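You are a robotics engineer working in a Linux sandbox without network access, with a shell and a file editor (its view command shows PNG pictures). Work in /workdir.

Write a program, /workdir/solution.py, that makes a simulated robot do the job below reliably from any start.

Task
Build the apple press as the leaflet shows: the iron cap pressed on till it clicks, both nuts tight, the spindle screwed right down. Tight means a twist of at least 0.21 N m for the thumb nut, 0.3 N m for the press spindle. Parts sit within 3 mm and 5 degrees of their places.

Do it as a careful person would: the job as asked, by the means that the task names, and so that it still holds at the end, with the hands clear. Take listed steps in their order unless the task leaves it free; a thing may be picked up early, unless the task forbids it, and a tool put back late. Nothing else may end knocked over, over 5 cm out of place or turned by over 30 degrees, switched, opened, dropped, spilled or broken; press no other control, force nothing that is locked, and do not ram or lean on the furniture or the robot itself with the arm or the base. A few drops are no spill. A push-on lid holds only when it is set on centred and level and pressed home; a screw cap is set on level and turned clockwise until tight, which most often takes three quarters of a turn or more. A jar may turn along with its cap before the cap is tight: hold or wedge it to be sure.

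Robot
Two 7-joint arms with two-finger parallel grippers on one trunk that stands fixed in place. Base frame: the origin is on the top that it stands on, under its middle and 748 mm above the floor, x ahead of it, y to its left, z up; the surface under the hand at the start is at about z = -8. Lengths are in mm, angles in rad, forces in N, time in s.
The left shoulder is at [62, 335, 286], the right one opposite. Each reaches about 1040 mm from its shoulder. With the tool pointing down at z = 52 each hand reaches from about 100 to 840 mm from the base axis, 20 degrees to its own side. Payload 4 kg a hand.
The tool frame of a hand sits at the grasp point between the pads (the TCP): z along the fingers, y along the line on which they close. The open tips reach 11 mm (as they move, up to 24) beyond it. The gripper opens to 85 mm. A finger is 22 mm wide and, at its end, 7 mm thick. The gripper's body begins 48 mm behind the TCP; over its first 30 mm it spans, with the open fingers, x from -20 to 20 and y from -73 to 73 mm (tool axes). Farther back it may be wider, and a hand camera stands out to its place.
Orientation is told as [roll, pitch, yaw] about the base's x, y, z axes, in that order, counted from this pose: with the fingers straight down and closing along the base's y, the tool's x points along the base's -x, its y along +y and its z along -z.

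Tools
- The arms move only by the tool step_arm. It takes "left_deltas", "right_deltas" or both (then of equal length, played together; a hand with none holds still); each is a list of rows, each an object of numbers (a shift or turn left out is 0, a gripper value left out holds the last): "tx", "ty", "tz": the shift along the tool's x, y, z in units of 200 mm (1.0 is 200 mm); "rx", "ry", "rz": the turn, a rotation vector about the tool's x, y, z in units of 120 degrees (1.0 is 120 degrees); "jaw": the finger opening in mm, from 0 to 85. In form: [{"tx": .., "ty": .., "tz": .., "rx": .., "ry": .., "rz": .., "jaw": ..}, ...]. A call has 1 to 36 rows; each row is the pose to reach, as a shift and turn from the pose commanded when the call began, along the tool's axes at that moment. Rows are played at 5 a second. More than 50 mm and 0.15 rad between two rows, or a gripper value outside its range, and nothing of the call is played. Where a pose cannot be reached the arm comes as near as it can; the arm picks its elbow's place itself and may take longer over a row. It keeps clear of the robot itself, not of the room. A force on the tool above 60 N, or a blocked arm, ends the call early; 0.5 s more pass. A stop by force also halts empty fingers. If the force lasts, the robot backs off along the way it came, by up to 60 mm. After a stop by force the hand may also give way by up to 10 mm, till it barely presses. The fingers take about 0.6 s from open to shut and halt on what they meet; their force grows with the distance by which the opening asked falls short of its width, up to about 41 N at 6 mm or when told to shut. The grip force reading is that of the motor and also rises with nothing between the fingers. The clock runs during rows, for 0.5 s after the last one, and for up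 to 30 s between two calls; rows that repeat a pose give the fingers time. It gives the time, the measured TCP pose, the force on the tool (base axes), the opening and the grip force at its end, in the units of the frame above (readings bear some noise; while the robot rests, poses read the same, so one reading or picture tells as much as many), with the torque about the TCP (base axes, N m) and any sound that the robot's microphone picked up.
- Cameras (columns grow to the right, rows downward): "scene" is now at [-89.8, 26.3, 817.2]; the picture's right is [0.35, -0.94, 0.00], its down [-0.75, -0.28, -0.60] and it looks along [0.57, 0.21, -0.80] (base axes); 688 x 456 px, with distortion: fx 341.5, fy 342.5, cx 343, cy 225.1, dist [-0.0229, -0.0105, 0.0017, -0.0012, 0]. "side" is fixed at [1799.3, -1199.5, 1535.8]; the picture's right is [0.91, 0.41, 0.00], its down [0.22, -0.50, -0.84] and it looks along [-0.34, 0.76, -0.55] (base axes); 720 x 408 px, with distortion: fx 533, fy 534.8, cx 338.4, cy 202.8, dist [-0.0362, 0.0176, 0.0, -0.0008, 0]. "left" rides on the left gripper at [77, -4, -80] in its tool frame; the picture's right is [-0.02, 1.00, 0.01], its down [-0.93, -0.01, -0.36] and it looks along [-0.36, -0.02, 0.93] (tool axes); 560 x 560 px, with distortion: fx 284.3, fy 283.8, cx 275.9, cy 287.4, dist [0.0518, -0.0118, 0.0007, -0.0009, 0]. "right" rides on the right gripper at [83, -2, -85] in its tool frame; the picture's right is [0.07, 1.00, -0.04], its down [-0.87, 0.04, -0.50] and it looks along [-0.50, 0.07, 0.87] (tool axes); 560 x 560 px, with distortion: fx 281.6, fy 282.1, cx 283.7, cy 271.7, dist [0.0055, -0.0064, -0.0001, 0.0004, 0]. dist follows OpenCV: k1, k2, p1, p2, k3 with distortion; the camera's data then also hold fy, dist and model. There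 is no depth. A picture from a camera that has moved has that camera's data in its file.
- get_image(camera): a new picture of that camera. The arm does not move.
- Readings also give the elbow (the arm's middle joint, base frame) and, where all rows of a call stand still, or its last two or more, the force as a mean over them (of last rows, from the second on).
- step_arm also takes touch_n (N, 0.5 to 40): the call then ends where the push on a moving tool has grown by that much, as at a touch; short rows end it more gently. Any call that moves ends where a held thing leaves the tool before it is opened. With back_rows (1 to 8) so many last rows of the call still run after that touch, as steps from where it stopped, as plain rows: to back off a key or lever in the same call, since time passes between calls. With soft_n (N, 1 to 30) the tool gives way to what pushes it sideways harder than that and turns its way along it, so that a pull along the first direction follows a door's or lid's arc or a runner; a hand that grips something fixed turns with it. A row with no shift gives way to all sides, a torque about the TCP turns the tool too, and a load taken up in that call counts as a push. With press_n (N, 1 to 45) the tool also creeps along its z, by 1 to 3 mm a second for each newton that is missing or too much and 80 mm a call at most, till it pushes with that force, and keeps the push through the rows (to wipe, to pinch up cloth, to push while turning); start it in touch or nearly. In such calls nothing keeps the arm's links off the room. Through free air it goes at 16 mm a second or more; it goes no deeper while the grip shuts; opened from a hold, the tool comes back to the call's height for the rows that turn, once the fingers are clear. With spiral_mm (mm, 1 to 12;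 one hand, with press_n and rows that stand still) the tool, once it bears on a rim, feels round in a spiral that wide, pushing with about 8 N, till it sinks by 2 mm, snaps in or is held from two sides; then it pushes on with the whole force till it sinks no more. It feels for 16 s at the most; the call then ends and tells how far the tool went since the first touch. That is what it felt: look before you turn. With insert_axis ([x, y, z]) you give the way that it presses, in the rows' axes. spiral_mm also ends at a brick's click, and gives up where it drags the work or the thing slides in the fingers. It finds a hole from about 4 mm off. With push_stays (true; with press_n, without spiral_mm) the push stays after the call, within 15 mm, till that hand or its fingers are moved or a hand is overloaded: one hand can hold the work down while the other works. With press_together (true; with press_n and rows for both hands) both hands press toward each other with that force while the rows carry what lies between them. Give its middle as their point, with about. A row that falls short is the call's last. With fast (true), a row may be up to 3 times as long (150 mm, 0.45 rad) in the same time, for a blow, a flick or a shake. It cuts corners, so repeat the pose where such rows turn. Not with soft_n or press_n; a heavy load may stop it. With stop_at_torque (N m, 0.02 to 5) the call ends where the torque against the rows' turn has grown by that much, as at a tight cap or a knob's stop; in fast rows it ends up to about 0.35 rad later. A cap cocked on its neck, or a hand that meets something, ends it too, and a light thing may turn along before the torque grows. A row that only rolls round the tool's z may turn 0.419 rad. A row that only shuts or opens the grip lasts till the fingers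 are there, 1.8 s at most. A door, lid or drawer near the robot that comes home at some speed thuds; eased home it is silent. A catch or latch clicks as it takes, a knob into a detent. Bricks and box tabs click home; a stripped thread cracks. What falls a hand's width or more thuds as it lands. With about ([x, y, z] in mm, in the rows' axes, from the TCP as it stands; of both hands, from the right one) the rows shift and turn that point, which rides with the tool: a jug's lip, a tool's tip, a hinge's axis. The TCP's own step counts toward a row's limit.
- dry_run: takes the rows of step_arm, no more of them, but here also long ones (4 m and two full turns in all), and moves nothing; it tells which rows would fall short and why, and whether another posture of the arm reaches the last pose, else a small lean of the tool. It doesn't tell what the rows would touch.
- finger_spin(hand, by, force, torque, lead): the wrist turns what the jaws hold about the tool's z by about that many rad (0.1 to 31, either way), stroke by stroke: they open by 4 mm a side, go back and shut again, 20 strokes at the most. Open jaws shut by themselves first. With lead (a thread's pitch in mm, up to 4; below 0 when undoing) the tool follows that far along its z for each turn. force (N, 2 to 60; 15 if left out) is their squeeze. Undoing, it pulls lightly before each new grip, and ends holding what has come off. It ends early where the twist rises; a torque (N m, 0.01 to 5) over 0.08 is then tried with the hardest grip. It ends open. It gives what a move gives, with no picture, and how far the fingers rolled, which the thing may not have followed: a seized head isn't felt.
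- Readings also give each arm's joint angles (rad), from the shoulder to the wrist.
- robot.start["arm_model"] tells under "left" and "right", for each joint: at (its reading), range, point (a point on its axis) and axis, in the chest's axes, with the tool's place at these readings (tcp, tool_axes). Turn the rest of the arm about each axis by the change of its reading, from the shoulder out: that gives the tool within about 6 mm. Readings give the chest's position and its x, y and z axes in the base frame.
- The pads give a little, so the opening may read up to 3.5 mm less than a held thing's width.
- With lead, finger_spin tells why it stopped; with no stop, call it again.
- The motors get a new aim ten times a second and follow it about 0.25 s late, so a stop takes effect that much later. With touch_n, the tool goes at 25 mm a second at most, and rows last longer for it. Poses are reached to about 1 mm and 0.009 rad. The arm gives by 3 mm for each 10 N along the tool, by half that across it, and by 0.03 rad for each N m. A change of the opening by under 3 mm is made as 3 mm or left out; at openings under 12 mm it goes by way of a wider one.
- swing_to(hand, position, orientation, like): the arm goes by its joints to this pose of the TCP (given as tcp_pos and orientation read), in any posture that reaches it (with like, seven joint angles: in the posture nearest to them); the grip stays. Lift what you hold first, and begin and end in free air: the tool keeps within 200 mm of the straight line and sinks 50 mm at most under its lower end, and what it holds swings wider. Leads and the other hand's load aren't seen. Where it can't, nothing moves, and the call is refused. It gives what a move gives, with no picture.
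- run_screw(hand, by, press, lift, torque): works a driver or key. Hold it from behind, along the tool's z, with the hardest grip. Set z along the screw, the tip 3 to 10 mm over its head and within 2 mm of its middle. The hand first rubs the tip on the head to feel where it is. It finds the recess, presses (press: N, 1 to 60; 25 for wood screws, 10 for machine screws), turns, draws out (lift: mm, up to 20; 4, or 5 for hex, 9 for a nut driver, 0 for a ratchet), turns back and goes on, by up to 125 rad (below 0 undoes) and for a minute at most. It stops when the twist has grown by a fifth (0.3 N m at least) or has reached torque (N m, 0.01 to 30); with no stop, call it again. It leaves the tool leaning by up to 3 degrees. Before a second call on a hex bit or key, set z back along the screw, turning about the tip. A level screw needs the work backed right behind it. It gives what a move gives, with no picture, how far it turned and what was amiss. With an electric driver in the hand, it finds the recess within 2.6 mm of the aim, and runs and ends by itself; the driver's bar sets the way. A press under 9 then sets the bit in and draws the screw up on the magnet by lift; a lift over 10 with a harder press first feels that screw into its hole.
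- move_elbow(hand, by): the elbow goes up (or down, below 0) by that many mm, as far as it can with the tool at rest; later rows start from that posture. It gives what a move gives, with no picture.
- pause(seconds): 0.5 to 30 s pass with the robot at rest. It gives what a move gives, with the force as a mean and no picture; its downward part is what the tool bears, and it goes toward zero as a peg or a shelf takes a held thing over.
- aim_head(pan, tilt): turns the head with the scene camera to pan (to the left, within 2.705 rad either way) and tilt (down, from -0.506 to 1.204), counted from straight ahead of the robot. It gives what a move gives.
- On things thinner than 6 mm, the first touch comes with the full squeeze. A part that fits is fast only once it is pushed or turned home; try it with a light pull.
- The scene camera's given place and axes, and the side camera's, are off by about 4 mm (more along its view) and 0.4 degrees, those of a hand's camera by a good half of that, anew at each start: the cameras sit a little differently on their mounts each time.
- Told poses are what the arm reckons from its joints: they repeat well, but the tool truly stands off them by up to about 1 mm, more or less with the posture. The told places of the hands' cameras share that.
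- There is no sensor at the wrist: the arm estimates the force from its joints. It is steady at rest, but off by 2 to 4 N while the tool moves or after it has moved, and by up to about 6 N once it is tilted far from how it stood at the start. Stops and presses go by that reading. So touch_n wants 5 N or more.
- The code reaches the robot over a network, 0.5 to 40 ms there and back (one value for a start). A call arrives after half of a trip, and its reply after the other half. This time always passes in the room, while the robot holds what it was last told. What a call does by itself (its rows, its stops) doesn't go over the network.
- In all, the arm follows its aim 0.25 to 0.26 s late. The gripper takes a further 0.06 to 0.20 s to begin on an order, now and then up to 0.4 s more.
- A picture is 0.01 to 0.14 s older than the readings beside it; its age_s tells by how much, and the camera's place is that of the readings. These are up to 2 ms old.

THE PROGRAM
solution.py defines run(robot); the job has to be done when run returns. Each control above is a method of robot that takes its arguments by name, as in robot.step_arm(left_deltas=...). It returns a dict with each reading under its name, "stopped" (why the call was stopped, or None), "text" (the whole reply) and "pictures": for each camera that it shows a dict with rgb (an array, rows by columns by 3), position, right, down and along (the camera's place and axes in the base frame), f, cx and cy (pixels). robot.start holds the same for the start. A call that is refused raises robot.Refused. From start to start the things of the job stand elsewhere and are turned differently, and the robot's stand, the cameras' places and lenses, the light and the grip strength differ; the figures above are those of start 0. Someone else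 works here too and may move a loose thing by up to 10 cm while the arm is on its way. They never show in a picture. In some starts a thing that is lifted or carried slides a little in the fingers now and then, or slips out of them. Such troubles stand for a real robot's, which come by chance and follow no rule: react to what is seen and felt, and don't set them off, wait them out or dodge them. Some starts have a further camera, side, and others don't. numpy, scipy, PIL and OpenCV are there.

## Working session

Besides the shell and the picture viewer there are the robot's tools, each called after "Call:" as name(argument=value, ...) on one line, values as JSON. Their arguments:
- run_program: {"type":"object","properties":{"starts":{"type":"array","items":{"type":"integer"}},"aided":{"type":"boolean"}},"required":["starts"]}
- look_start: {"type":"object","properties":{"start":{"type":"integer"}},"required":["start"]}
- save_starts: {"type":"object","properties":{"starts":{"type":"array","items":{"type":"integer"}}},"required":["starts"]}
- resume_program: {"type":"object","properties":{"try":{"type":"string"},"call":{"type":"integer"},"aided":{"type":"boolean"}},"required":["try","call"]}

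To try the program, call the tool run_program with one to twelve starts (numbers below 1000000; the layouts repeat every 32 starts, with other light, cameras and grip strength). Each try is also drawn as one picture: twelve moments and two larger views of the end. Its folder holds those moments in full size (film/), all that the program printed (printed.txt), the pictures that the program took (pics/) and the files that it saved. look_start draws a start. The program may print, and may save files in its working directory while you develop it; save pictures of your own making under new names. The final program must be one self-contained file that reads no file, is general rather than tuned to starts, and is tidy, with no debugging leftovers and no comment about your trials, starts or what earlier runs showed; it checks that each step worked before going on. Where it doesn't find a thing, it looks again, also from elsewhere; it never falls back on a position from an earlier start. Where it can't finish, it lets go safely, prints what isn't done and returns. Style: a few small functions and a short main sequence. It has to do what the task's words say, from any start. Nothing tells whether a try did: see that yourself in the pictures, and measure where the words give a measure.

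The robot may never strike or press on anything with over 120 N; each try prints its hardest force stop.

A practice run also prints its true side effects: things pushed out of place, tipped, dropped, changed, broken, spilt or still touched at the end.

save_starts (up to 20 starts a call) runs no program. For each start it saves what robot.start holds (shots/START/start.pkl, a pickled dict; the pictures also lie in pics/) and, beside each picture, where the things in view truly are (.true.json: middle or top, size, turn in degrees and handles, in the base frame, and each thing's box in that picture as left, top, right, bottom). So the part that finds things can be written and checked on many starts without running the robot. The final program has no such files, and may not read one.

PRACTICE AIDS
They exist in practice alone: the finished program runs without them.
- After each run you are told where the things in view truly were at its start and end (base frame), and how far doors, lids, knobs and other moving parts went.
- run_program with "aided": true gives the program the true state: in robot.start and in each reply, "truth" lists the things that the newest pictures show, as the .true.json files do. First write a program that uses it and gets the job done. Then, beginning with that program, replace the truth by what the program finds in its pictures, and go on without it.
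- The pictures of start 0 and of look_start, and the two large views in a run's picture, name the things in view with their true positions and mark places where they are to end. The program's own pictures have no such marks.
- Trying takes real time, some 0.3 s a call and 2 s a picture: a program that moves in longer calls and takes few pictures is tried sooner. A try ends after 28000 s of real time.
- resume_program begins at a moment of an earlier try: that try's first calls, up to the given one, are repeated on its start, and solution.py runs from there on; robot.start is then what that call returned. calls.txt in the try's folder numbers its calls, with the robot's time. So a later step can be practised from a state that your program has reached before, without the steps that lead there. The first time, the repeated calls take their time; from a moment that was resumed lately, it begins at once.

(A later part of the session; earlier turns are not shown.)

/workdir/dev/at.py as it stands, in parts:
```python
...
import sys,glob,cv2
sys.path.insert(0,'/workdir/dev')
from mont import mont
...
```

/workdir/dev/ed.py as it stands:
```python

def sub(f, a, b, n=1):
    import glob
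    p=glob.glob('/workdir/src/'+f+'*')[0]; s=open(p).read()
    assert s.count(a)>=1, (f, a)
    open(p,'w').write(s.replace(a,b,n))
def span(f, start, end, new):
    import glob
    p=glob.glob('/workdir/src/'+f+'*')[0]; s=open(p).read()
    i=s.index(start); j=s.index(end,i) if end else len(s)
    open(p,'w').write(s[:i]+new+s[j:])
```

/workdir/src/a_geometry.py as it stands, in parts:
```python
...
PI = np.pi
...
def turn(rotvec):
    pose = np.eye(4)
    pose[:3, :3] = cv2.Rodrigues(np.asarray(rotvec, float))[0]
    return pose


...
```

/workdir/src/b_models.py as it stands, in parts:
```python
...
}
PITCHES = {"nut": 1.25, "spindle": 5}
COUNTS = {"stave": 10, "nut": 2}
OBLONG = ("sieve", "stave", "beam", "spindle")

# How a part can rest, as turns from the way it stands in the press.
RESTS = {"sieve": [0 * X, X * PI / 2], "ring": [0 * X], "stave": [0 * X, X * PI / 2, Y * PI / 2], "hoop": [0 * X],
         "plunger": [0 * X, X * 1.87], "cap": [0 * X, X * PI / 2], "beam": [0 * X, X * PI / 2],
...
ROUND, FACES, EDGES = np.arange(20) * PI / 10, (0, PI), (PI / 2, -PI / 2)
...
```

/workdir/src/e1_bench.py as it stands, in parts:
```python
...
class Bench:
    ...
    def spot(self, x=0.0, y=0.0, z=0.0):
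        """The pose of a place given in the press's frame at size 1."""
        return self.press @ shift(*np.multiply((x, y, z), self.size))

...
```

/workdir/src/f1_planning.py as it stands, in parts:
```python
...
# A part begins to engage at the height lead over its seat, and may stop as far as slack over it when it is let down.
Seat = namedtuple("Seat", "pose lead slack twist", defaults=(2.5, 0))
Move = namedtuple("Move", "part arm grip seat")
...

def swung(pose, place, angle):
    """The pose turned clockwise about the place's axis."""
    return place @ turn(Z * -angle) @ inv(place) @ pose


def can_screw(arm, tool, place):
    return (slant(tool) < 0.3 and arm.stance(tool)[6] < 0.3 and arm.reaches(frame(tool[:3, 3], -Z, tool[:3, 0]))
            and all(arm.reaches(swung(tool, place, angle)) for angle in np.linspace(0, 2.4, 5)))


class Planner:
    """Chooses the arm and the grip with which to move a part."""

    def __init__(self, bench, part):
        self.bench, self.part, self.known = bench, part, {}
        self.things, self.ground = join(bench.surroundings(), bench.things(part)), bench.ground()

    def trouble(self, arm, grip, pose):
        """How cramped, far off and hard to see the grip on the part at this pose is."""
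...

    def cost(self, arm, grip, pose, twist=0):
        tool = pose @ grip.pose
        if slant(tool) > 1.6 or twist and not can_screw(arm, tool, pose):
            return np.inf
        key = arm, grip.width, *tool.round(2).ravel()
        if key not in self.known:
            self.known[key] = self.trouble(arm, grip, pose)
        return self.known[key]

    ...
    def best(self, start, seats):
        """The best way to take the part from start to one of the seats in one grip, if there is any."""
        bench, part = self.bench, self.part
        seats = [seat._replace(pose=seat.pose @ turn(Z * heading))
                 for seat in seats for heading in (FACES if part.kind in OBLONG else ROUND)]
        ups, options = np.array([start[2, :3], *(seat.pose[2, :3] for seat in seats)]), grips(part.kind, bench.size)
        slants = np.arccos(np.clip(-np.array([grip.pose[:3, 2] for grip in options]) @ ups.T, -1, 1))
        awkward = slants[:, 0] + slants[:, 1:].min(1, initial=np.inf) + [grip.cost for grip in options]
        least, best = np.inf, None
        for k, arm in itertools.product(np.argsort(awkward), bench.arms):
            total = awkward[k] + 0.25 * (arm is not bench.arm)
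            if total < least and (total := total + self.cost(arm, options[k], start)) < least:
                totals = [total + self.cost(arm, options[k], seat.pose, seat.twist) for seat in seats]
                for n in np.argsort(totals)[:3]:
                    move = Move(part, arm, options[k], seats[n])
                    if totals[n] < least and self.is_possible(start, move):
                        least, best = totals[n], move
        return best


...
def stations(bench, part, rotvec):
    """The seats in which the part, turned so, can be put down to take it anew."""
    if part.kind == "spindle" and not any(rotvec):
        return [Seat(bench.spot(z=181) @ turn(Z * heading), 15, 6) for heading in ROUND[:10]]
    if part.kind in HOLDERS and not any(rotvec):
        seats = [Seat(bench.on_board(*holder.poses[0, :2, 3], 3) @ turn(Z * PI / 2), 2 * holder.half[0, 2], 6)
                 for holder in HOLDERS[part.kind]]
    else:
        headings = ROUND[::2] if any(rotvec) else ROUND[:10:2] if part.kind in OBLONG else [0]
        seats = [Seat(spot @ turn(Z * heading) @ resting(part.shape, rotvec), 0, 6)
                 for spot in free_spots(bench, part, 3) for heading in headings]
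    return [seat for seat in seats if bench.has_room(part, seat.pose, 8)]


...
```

```bash
cd /workdir && ls runs/ | tr '\n' ' '; echo; awk '/== nut/,0' runs/019_start33/printed.txt | cut -c1-260 | head -70; cat dev/x8.py dev/x7.py
```

```text
003_start0 004_start0 005_start0 006_start0 007_start0 008_start0 009_start0 010_start0 010_start13 010_start2 011_start1 011_start14 011_start16 011_start21 011_start23 011_start28 011_start29 011_start5 011_start6 011_start7 012_start0 013_start0 014_start0 015_start0 016_start0 017_start0 018_start0 019_start32 019_start33 019_start34 019_start35 019_start36 019_start39 020_start1 020_start13 020_start14 020_start2 020_start3 020_start6 021_start40 021_start42 021_start43 021_start44 021_start45 021_start65 021_start66 023_start45 
== nut left 1 0 0 True
       pregrasp [ 0.04 -0.49 -0.04 -0.   -0.   -0.  ] (0.58, 89)
 606.7 at [ 0.05 -0.34 -0.34  0.12  0.21 -0.19] f [0.7 0.  1.5] t [0.02 0.22 0.06] o 46.1 0.1 []
 608.3 shut 28.3 [-0.35 -0.34 -0.14  0.29 -0.23 -0.18] f [-0.6  0.8  1.6] t [-0.11 -0.02 -0.04] o 29.2 38.7 []
       hold [ 0.37 -0.36 -0.27 -0.01 -0.14 -0.  ] 0.67 0.67
       host [-0.1   0.17 -0.42  0.    0.   -0.08] (0.56, 517)
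       down [ 0.15 -0.08  8.93  0.37 -0.07 -0.19] [0.8 0.  2.9]
 627.1 stroke 1.67 8.3  f [ 1.  -0.1  4.3] t [-0.07  0.16  0.01] o 29.2 38.6 []
 629.5 stroke 2.86 8.1  f [2.9 1.5 5.3] t [-0.2   0.13  0.01] o 29.2 38.7 []
       stands [  0.05  -0.19   7.81  -0.    -0.02 109.02] [-0.2   0.01 -0.33 -0.01 -0.01 -0.  ] (0.66, 76)
 648.4 stroke 0.30 7.0  f [1.1 1.  5.1] t [ 0.1  -0.31 -0.04] o 29.2 38.7 []
 653.1 stroke 2.84 6.4  f [1.1 3.8 6.7] t [-0.24 -0.05  0.04] o 29.2 39.0 []
       stands [  0.09  -0.18   6.33  -0.    -0.01 139.73] [-0.19  0.08 -0.08 -0.01 -0.    0.  ] (0.68, 76)
 672.6 stroke 0.28 5.8  f [ 0.4 -2.3  3.9] t [-0.04 -0.07 -0.02] o 29.2 39.0 []
 677.7 stroke 2.86 5.3  f [-0.4 -2.3  6.4] t [-0.17 -0.02 -0.01] o 29.2 39.4 []
       stands [  0.08  -0.03   5.28  -0.     0.   168.61] [-0.08  0.02 -0.04  0.    0.    0.  ] (0.67, 76)
 697.1 stroke 0.30 4.9  f [ 0.1 -0.2  4. ] t [-0.09 -0.02  0.06] o 29.2 38.8 []
 701.4 stroke 2.85 4.2  f [-0.1  0.4  2.1] t [-0.07 -0.16 -0.01] o 29.2 38.5 []
       stands [   0.14   -0.12    3.76   -0.      0.01 -161.16] [-0.09  0.16 -0.43 -0.   -0.   -0.  ] (0.68, 76)
 720.3 stroke 0.28 3.1  f [0.7 1.6 6.9] t [-0.03 -0.1   0.1 ] o 29.2 38.5 []
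 724.6 stroke 2.86 2.7  f [2.5 2.6 3.6] t [-0.12 -0.12  0.06] o 29.2 39.1 []
       stands [  -0.06   -0.06    3.51    0.02    0.   -131.88] [ 0.08 -0.01  0.85  0.01  0.02 -0.  ] (0.68, 76)
 743.5 stroke 0.31 2.9  f [-0.5 -0.4  3.7] t [-0.13  0.09  0.02] o 29.2 38.7 []
 747.8 stroke 2.85 2.7  f [ 1.2 -2.2  3.9] t [ 0.02  0.13 -0.02] o 29.2 39.2 []
       stands [   0.05   -0.1     2.2     0.01    0.   -101.23] [ 0.09  0.07 -0.51  0.    0.01  0.  ] (0.7, 76)
 768.9 stroke 0.29 1.8  f [ 2.5 -1.2  4.9] t [0.07 0.11 0.11] o 29.2 39.5 []
 772.4 stroke 2.32 1.4  f [3.3 1.2 3. ] t [-0.11  0.02 -0.06] o 29.2 38.3 []
-0.09 0.06 0.15 0.17 0.11        stands [  0.11  -0.14   0.54   0.01   0.   -71.43] [ 0.17  0.06 -0.56  0.    0.01  0.  ] (0.66, 76)
0.17 0.17 0.09 -0.01 -0.15 -0.07 -0.04 -0.01 -0.08 -0.06 -0.01 -0.07 -0.19 -0.18 -0.14 0.04 0.08 0.46 0.52        seated [ 0.06 -0.09 -0.17  0.13 -0.11 -0.  ] (0.6, 76)
== nut left 1 0 0 True
       pregrasp [-0.24 -0.48  0.   -0.   -0.02  0.  ] (0.6, 89)
 813.4 at [ 0.35 -0.56  0.74  0.   -0.12  0.31] f [ 0.3 -0.2  2.2] t [0.07 0.04 0.03] o 45.2 0.0 []
 815.0 shut 28.3 [ 0.15 -0.56  0.84  0.   -0.12  0.31] f [ 0.1 -0.3  2.5] t [0.08 0.02 0.03] o 29.2 38.9 []
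       hold [ 0.26 -0.24  0.59  0.01  0.45 -0.  ] 0.65 0.65
       host [ 0.08 -0.2  -0.04  0.    0.    0.04] (0.56, 653)
       down [-0.02 -0.11  7.98 -0.14  0.25  0.11] [0.  0.  3.2]
 834.1 stroke 1.21 7.6  f [3.7 0.6 3.3] t [-0.11 -0.02  0.03] o 29.2 38.6 []
 837.0 stroke 2.85 7.3  f [ 3.7 -0.3  2.2] t [-0.02 -0.13  0.02] o 29.2 38.7 []
       stands [-0.15 -0.02  7.6  -0.02 -0.02 82.74] [-0.03  0.14  0.32 -0.03  0.   -0.  ] (0.74, 76)
 857.0 stroke 0.30 6.9  f [ 1.4 -1.   4.9] t [-0.23  0.11  0.01] o 29.2 39.1 []
 861.3 stroke 2.85 6.5  f [ 1.8 -2.7  4.6] t [-0.35  0.06 -0.08] o 29.2 38.9 []
       stands [  0.04   0.3    6.19  -0.02   0.01 112.93] [ 0.26 -0.15 -0.31 -0.    0.02 -0.  ] (0.71, 76)
 880.8 stroke 0.30 5.8  f [ 1.1 -2.6  4. ] t [-0.19  0.27 -0.04] o 29.2 38.3 []
 885.5 stroke 2.86 5.3  f [ 1.3 -4.6  3.4] t [-0.32  0.08 -0.01] o 28.8 39.4 []
       stands [  0.05   0.17   4.49  -0.01   0.01 142.96] [ 0.06 -0.16 -0.8   0.    0.01 -0.  ] (0.68, 76)
 904.9 stroke 0.29 3.8  f [2.2 0.8 2.9] t [-0.24 -0.13  0.08] o 28.8 38.5 []
 909.2 stroke 2.85 3.0  f [ 4.5 -1.1  2. ] t [-0.14 -0.15 -0.1 ] o 28.8 38.7 []
       stands [  0.05   0.24   3.55  -0.01   0.02 173.1 ] [-0.02 -0.24  0.56  0.01  0.01 -0.  ] (0.7, 76)
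 931.2 stroke 0.30 2.7  f [-3.1 -0.5  2.9] t [-0.03  0.07 -0.02] o 28.8 38.5 []
 935.9 stroke 2.84 2.2  f [ 2.1 -3.8  2.9] t [0.18 0.09 0.03] o 28.8 38.5 []
       stands [   0.04    0.17    2.65    0.01   -0.01 -156.62] [-0.1  -0.15  0.4   0.01  0.    0.  ] (0.7, 76)
 955.3 stroke 0.29 2.1  f [ 0.  -1.9  6.2] t [-0.09  0.13  0.  ] o 28.8 38.5 []
 959.6 stroke 2.86 1.7  f [ 1.9 -3.4  3.8] t [ 0.05 -0.09 -0.06] o 28.8 38.9 []
       stands [  -0.02    0.      1.62    0.01   -0.   -126.53] [ 0.01 -0.02 -0.03  0.    0.01  0.  ] (0.7, 76)
 975.9 stroke -1.78 1.0  f [0.  0.3 2.9] t [0.   0.01 0.04] o 28.8 38.8 []
0.01 0.02 -0.08 -0.06 0.09 -0.08 -0.14 0.13 -0.04 -0.05 0.01 -0.12 0.08 0.08 0.00 -0.03 0.11 0.11 -0.02 0.06 0.12 0.05 0.08 -0.06 0.08 -0.03 -0.04 -0.03 -0.07 0.07 0.03 0.09 0.01 -0.05 0.02 -0.01 0.04 -0.01 -0.12        stands [  0.06   0.13   0.11  -0.    -0.
-0.07 -0.11 -0.09 -0.08 0.02 -0.05 0.06 0.06 0.14 -0.07 -0.09 -0.03 0.08 0.08 0.21 0.24 0.38 0.46        seated [-0.26 -0.04 -0.4   0.01 -0.   -0.  ] (0.55, 72)
== spindle left 6 90 7 False
       pregrasp [ 1.29 -1.28 -1.01 -1.25 -0.66 -0.54] (0.46, 137)
1045.4 at [-0.12 -0.12  0.1   0.07  0.18 -0.05] f [-1.2  0.6  0.7] t [-0.05 -0.27  0.13] o 28.4 0.0 []
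1046.3 shut 11.2 [-0.02 -0.02  0.9   0.07  0.18 -0.05] f [0.2 0.9 0.2] t [-0.1  -0.23  0.06] o 10.4 38.5 []
  ** 1048.0 stopped in row 7 (left hand): the held thing left the tool; the commanded pose is now the measured one
1048.0 lift  f [-0.1  0.2  0. ] t [-0.03  0.01 -0.12] o 0.0 27.5 ['stopped in row 7 (left hand): the held thing left the tool; the commanded pose is now the measured one']
!! MISHAP 18 1 Failed('the spindle did not come up') 1048.0 ['stopped in row 7 (left hand): the held thing left the tool; the commanded pose is now the measured one']
       gone spindle 0.35 [523.52 598.33  20.2 ]
       found spindle 0.35 [ 559.  548.   17.   38. -104. -112.]
== spindle left 5 90 7 False
       elbow 57 6
       pregrasp [ 2.71 -0.36 -0.08 -0.37 -1.56 -0.69] (0.47, 143)
1137.4 at [ 0.5   0.28  0.09  0.17 -0.04  0.02] f [ 1.3 -0.3  1.4] t [-0.11  0.09  0.06] o 28.1 0.1 []
def run(robot):
    b = restore(robot); a = b.arm
    def tz(): return int(round(100 * a.torque[2]))
    def roll(x, **o): a.play([a.pose @ turn(Z * s) for s in np.linspace(0, x, int(abs(x) / 0.14) + 2)[1:]], **o); return tz()
    def rest(): a.note(robot.pause(seconds=0.5)); return tz()
    def jaw(j): a.set_jaw(j); return tz()
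    print("rest", [rest() for _ in range(3)], "jaw", [jaw(j) for j in (50, 40, 50, 40)], "roll", [(roll(0.05), rest(), jaw(40 + 8 * (k % 2 == 0))) for k in range(6)])
    roll(2.5)
    for k in range(3):
        t = a.reply["time_s"]
        a.note(robot.finger_spin(hand="left", by=20, force=40, torque=0.35, lead=1.25)); a.jaw = a.opening
        say(a, f"spin {a.reply['time_s'] - t:.0f}s {a.pose[:3, 3]} {a.stance(a.pose)[6]:.2f}"); a.view()
    for step in (0.03, 0.12):
        print("grip", tz(), jaw(0), a.opening, "steps", [(roll(step), a.opening) for _ in range(10)], "rest", rest(), rest(), "open", jaw(40))
        roll(-10 * step)
    print("undo", tz(), jaw(0), [(roll(-0.04), a.opening) for _ in range(16)], "open", jaw(40)); a.view()
    a.lift(40)
def screw_down(bench, place, tight):
    arm = bench.arm
    for k in range(2):
        twist(arm, place, min(2.85 - arm.stance(arm.pose)[6], 3.2), press_n=4, stop_at_torque=0.4)
        say(arm, f"stroke {arm.stance(arm.pose)[6]:.2f} {(arm.pose @ bench.hold)[2, 3] - place[2, 3]:.1f}")
        regrip(bench, place)
_confirm = confirm
def confirm(bench, part, place):
    if part.kind != "spindle": _confirm(bench, part, place)
def run(robot):
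    bench = Bench(robot)
    take_stock(bench, find_press(bench) + bench.look_round())
    try:
        do_step(bench, 15); do_step(bench, 18)
    except Failed as e: print("Not done", e)
```

```bash
cd /workdir && cut -c1-700 runs/023_start45/printed.txt | head -30; for r in 019_start32 019_start34 019_start35 019_start36 019_start39; do echo $r; awk '/== nut/,0' runs/$r/printed.txt | grep -E '^-?[0-9]\.[0-9][0-9] ' | cut -c1-240; done
```

```text
rest [-5, -5, -5] jaw [-5, -5, -5, -5] roll [(3, 3, 3), (-13, -13, -14), (4, 3, 3), (4, 3, 0), (-8, -7, 1), (-10, -9, -9)]
 938.1 spin 66s [561.3 121.5 211.5] -2.89  f [-1.1  0.3 -0.7] t [-0.31 -0.15 -0.19] o 43.5 0.1 ['fingers rolled: 16.057', 'strokes: 6']
1003.2 spin 65s [560.7 121.6 211.3] 0.93  f [ 0.5 -0.5 -2.7] t [-0.05  0.07 -0.15] o 43.2 0.1 ['fingers rolled: 6.999', 'strokes: 7', 'stopped: the twist at the wrist rose to the torque asked for']
1065.5 spin 62s [561.3 121.  209.3] 2.63  f [ 0.6 -1.  -1.6] t [ 0.08  0.01 -0.09] o 42.8 0.0 ['fingers rolled: 9.023', 'strokes: 7']
grip -9 -11 27.5 steps [(2, 27.5), (17, 28.1), (27, 28.1), (13, 28.1), (8, 28.4), (24, 28.4), (14, 28.4), (11, 28.4), (8, 28.4), (3, 28.4)] rest -7 -2 open -10
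grip 1 1 27.5 steps [(18, 28.1), (-20, 28.4), (7, 28.4), (8, 28.1), (25, 28.1), (0, 28.4), (10, 28.4), (8, 28.1), (1, 27.5), (24, 28.1)] rest 20 19 open -28
undo -2 7 [(-39, 28.1), (-13, 28.1), (-22, 28.4), (-45, 28.4), (-20, 28.4), (-23, 28.4), (-38, 28.4), (-42, 28.4), (-7, 28.4), (-14, 28.1), (-11, 28.1), (-41, 27.5), (-37, 27.5), (-40, 27.5), (-43, 27.5), (-38, 28.1)] open -22

SUMMARY [] [] cpu 1 real 662
019_start32
0.01 0.06 0.19 0.07 0.11 0.07 0.05 0.09 0.00 -0.03 0.05 0.06 -0.03 0.16 0.09 -0.01 0.13 0.10 0.09 0.14 0.02 0.05 0.10 -0.03 0.09        stands [  0.06   0.04   0.95  -0.    -0.   -74.2 ] [-0.02  0.06  0.2  -0.   -0.   -0.  ] (0.69, 77)
0.01 0.04 -0.09 0.09 0.21 0.21 0.01 0.08 -0.04 0.07 0.18 0.08 0.11 -0.09 -0.02 0.08 -0.03 0.07 0.11 0.10 0.07 0.05 0.12 0.07 0.06 0.02 0.01 -0.07 0.03 0.00 -0.07 0.08 0.07 0.08 0.21 0.05 0.12 0.02 0.05 0.00 0.05 0.07 0.13 0.04 0.17 0.31 0.3
0.01 0.02 0.15 0.11 0.12 0.08 0.13        stands [ -0.32   0.32   0.96   0.    -0.03 -99.32] [-0.26 -0.36 -0.27  0.02 -0.02  0.  ] (0.69, 76)
0.06 0.12 0.01 0.01 0.10 0.11 0.23 0.16 0.08 0.07 0.11 0.06 0.02 0.14 0.11 0.01 0.25 0.08 0.11 0.17 0.08 0.04 0.07 0.04 0.17 0.14 0.14 0.10 0.09 0.15 0.08 0.10 0.00 0.07 0.06 0.24 0.07 0.19 0.13 0.12 0.18 0.11 0.39 0.36 0.43 0.55 0.31 0.44 
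0.03 0.12 0.17 0.06 0.11 -0.01        stands [ 0.    0.13  2.16 -0.05  0.02  2.62] [ 0.01  0.13  0.93 -0.05  0.02  0.43] (0.64, 101)
-0.11 0.11 0.11 0.10 0.02 0.14 0.07 0.10 0.11 0.16 0.13 0.10 0.04 0.31 0.22 0.26 0.37 0.39 0.32 0.38 0.47 0.42 0.37 0.22 0.53 0.56        seated [ 0.26  0.34  0.14  0.13 -0.16  0.26] (0.35, 98)
019_start34
019_start35
0.10 0.01 0.01 -0.02 -0.05 -0.01 0.02 0.09 0.11 0.02 -0.02 0.02 0.04 -0.03 0.07 0.17 0.08 -0.03 -0.08 -0.11 0.01 -0.04 -0.08 0.09 0.07        stands [ -0.09   0.     0.54   0.01  -0.   -54.81] [-0.05 -0.07 -0.13  0.01  0.    0.  ] (0.66, 76
0.12 0.06 0.08 0.00 0.09 0.16 0.28 0.31 0.45 0.35 0.43 0.46        seated [-0.18 -0.12  0.19 -0.06 -0.1   0.  ] (0.55, 71)
0.21        stands [  -0.02    0.23    1.63    0.     -0.02 -109.42] [-0.21 -0.1   0.14  0.01 -0.01 -0.  ] (0.66, 76)
0.01 0.02 -0.03 0.06 0.02 0.06 0.00 0.00 0.11 0.08 0.05 0.05 0.08 0.09 0.02 0.05 0.07 0.06 0.08 0.06 0.08 0.00 0.01 -0.05 -0.08 -0.13 -0.05 0.12 0.11 -0.01 0.07 0.04 0.14 0.10 0.16 0.19 0.14 0.28 0.34        stands [ -0.07   0.13   0.29   0
0.22 0.20 0.24 0.43 0.50        seated [-0.37  0.33  0.1  -0.08  0.21  0.  ] (0.55, 77)
019_start36
019_start39
```

```bash
cd /workdir && for r in 021_start42 021_start66; do awk '/== nut/,0' runs/$r/printed.txt | grep -E 'stands|down' | cut -c1-170 | head -12; done; for r in 020_start1 020_start2 020_start3 020_start6 020_start13 020_start14; do echo $r; awk '/== spindle/,0' runs/$r/printed.txt | grep -E '==|stands|down|studied' | cut -c1-170 | head -7; done
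```

```text
       down [ 0.18 -0.44  8.5   0.04  0.24  0.12] [ 2.2 -0.2 -0.3]
       stands [  0.28  -0.21   5.84   0.11   0.02 107.87] [-0.28 -0.2  -1.88  0.07 -0.07 -0.  ] (0.72, 76) [0.16 0.07]
       stands [ -0.06   0.06   4.8   -0.08   0.   138.14] [ 0.09 -0.01 -0.32 -0.02  0.06 -0.  ] (0.69, 76) [0.66 0.23]
       stands [ -0.12   0.25   3.11  -0.1    0.18 168.99] [ 0.16 -0.22 -0.64  0.12  0.08  0.  ] (0.68, 76) [ 0.12 -0.38]
       stands [  -0.      0.24    1.29   -0.06   -0.21 -160.96] [-0.08 -0.22 -0.94  0.14 -0.06  0.  ] (0.65, 76) [0.53 0.13]
       stands [  -0.28    0.46   -0.48   -0.05   -0.25 -131.04] [-0.16 -0.51 -1.06  0.17 -0.12  0.  ] (0.61, 76) [ 0.24 -0.18]
       stands [  -0.04    0.06   -1.77   -0.02   -0.04 -100.01] [-0.06 -0.05 -0.47  0.02 -0.03 -0.  ] (0.25, 78) [0.5  0.07]
       down [ 0.26  0.29 15.3  -0.02  0.05 -0.09] [ 1.1  0.8 -1.7]
       down [ 1.43  0.45 14.6  -0.33  0.07  0.03]
       down [ 0.25  0.32 15.16 -0.03  0.1   0.04] [1.7 0.  0.4]
       down [ 0.3   0.12 14.57 -0.07 -0.34 -0.24]
       down [ 0.03 -0.5  14.92 -0.11  0.2   0.34] [1.2 0.2 0.1]
       down [ 0.65  0.57  8.49  0.47 -0.    0.01] [ 0.1 -1.4  2.1]
       stands [  -0.1     0.      8.      0.12    0.04 -158.64] [ 0.09 -0.04 -0.32 -0.01  0.09 -0.  ] (0.75, 77) [ 1.01 -0.48]
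       stands [  -0.16    0.02    7.12    0.17   -0.02 -128.54] [ 0.09 -0.14  0.07  0.07  0.11  0.  ] (0.76, 77) [-0.42 -0.26]
       stands [ -0.13  -0.05   6.18   0.15  -0.01 -98.77] [ 0.07 -0.12 -0.1   0.09  0.1  -0.  ] (0.74, 77) [-0.21 -0.22]
       stands [ -0.12  -0.05   5.39   0.11  -0.05 -68.34] [-0.   -0.13 -0.55  0.11  0.02 -0.  ] (0.73, 77) [-0.08 -0.25]
       stands [ -0.23   0.04   4.84   0.09  -0.14 -39.25] [-0.2  -0.12  0.29  0.13 -0.1  -0.  ] (0.72, 77) [ 0.2  -0.73]
       stands [-0.18 -0.06  3.79  0.07 -0.11 -8.4 ] [-0.16 -0.09 -0.42  0.08 -0.11 -0.  ] (0.74, 77) [ 0.21 -0.11]
       stands [ 0.08 -0.25  2.78  0.15 -0.07 21.66] [-0.02 -0.26 -0.08  0.13 -0.1   0.  ] (0.69, 77) [-0.07  0.09]
       stands [ 0.26 -0.39  1.67  0.21 -0.06 52.29] [-0.16 -0.44 -0.35  0.16 -0.15 -0.  ] (0.65, 68) [ 0.16 -0.15]
       down [ 0.23 -0.2   8.89 -0.13 -0.08  0.41] [0.5 0.2 2.7]
       stands [  -0.08   -0.09    8.25    0.04    0.01 -159.47] [ 0.11  0.05 -0.27 -0.    0.03 -0.  ] (0.72, 76) [0.35 0.27]
       stands [  -0.13   -0.24    7.57    0.09    0.07 -129.56] [ 0.27  0.05  0.5  -0.02  0.09 -0.  ] (0.71, 76) [0.4 0.2]
020_start1
== spindle left 10 95 3.7 False
       down [-0.35 -0.78  0.45  0.06 -0.    0.12] [-0.8  1.6  2.2]
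       studied [551.16  24.05  14.22  72.14  53.06  52.84] 0.31
== spindle left 2 85 2.0 False
       down [-0.27 -0.16  0.51 -0.16  0.08  0.26] [-0.1 -3.2 -0.9]
       studied [447.2  251.83 185.24  -0.47  -0.11 142.28] 0.5
== spindle left 0 0 0.0 True
020_start2
== spindle right 2 85 2.0 False
       down [ 0.3   0.34 14.05  0.2   0.07  0.25] [3.9 0.5 5. ]
       down [ 0.38 -5.55 -0.04 -2.01  0.66  0.51]
       studied [ 488.58  -22.29  176.87    0.69    1.58 -176.53] 0.56
== spindle right 1 0 0.0 True
       down [-0.33 -0.06 -3.21 -0.07  0.14  0.25] [ 0.7  0.8 -0.5]
       stands [   0.01   -0.01  -19.71   -0.01    0.01 -175.14] [-0.01  0.01  0.4  -0.   -0.01  1.22] (0.1, 102)
020_start3
== spindle left 2 85 2.0 False
       down [-0.16 -0.21  0.38  0.02  0.15  0.18] [3.  0.9 6.9]
       studied [432.76 186.94 179.17  -1.11  -0.52 146.3 ] 0.5
== spindle left 1 0 0.0 True
       down [ 0.24  0.26 -3.16 -0.13 -0.   -0.15] [ 1.3  0.1 -0.1]
       stands [  0.01  -0.1  -27.05  -0.    -0.07 176.08] [-0.01  0.1   1.41 -0.04  0.   -0.2 ] (0.18, 92)
020_start6
== spindle left 3 85 3.0 False
       down [-0.27 -0.41  0.96 -0.42 -0.31 -0.46] [ 1.6 -4.7  1. ]
       studied [520.72  85.16 181.85   0.03   0.2   15.49] 0.54
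== spindle left 0 0 0.0 True
       down [-0.75 -0.45 -3.09  0.14  0.04  0.  ] [-1.2 -0.4  0.1]
       stands [ -0.06  -0.03 -33.57  -0.06  -0.02 176.81] [ 0.06  0.03 -1.07 -0.01  0.04  0.44] (0.16, 88)
       studied [323.27 201.59   1.76  23.85  21.72  -4.4 ] 0.06
020_start13
== spindle left 12 85 2.3 False
       down [-0.19 -0.16 -3.52  0.17 -0.05 -0.03] [ 0.4 -1.  -1.8]
       studied [492.18  56.94 174.7   -2.07  -0.06 -28.35] 0.46
== spindle left 2 0 0.0 True
       down [ 0.04  0.7  -2.97 -0.09  0.19  0.03] [ 0.4 -0.1 -0.6]
       stands [  -0.02   -0.    -32.02    0.01   -0.   -148.73] [ 0.02 -0.01  0.64  0.    0.01 -0.  ] (0.08, 88)
       studied [568.09  89.01   7.5   -4.61   7.29  71.08] 0.31
020_start14
== spindle left 2 85 2.0 False
       down [-0.21 -0.31  1.85 -0.14  0.41 -0.12] [-1.  -3.9  1.4]
       studied [510.55 296.21 173.29  -0.58  -0.15  41.46] 0.53
== spindle left 1 0 0.0 True
       down [-0.06 -0.39 -2.88 -0.   -0.02  0.3 ] [-0.4 -0.4 -1.3]
       stands [  -0.02   -0.1   -17.27    0.02    0.06 -172.29] [ 0.03  0.1   1.21 -0.04  0.01  1.16] (0.12, 100)
```

```bash
cd /workdir && rm -rf src_old3 && cp -r src src_old3 && cat > /tmp/e1.py <<'EOF'
import sys; sys.path.insert(0,'/workdir/dev')
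from ed import *
sub('b_', 'PITCHES = {"nut": 1.25, "spindle": 5}\n', '''# A thread's pitch, how far the part goes down on it, its tight twist, and the turn after which the part grips alike.
Thread = namedtuple("Thread", "pitch length tight period")
THREADS = {"nut": Thread(1.25, 8, 0.21, PI / 6), "spindle": Thread(5, 22, 0.3, PI)}
''')
sub('b_', '''}
# A thread's''', '''}
COUNTS = {"stave": 10, "nut": 2}
OBLONG = ("sieve", "stave", "beam", "spindle")

# A thread's''')
sub('b_', '''PI)}
COUNTS = {"stave": 10, "nut": 2}
OBLONG = ("sieve", "stave", "beam", "spindle")
''', 'PI)}\n')

# planning
sub('f1', 'Seat = namedtuple("Seat", "pose lead slack twist", defaults=(2.5, 0))', 'Seat = namedtuple("Seat", "pose lead slack", defaults=[2.5])')
span('f1', 'def swung(', 'class Planner', '')
sub('f1', 'def cost(self, arm, grip, pose, twist=0):', 'def cost(self, arm, grip, pose):')
sub('f1', ' or twist and not can_screw(arm, tool, pose):', ':')
sub('f1', '''        seats = [seat._replace(pose=seat.pose @ turn(Z * heading))
                 for seat in seats for heading in (FACES if part.kind in OBLONG else ROUND)]
''', '''        headings = FACES if part.kind in OBLONG and part.kind not in THREADS else ROUND
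        seats = [seat._replace(pose=seat.pose @ turn(Z * heading)) for seat in seats for heading in headings]
''')
sub('f1', 'seat.pose, seat.twist) for seat', 'seat.pose) for seat')
sub('f1', '''    if part.kind == "spindle" and not any(rotvec):
        return [Seat(bench.spot(z=181) @ turn(Z * heading), 15, 6) for heading in ROUND[:10]]
''', '')
EOF
python3 /tmp/e1.py; sed -n '/^def stations/,$p' src/f1_planning.py
```

```text
def stations(bench, part, rotvec):
    """The seats in which the part, turned so, can be put down to take it anew."""
    if part.kind in HOLDERS and not any(rotvec):
        seats = [Seat(bench.on_board(*holder.poses[0, :2, 3], 3) @ turn(Z * PI / 2), 2 * holder.half[0, 2], 6)
                 for holder in HOLDERS[part.kind]]
    else:
        headings = ROUND[::2] if any(rotvec) else ROUND[:10:2] if part.kind in OBLONG else [0]
        seats = [Seat(spot @ turn(Z * heading) @ resting(part.shape, rotvec), 0, 6)
                 for spot in free_spots(bench, part, 3) for heading in headings]
    return [seat for seat in seats if bench.has_room(part, seat.pose, 8)]


def next_move(bench, parts, seat):
    """The move that brings one of the parts to the seat or nearer to it, and whether it is the last."""
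    goals, rests, planners = [seat], RESTS[parts[0].kind][:2], [Planner(bench, part) for part in parts]
    for stops in range(len(rests) + 1):
        if stops:
            onward = (s for s in stations(bench, parts[0], rests[stops - 1]) if planners[0].best(s.pose, goals))
            goals = list(itertools.islice(onward, 10))
        for planner in planners:
            move = planner.best(planner.part.pose, goals)
            if move:
                return move, stops == 0
    raise Failed(f"the {parts[0].kind} cannot be gripped where it lies")
```

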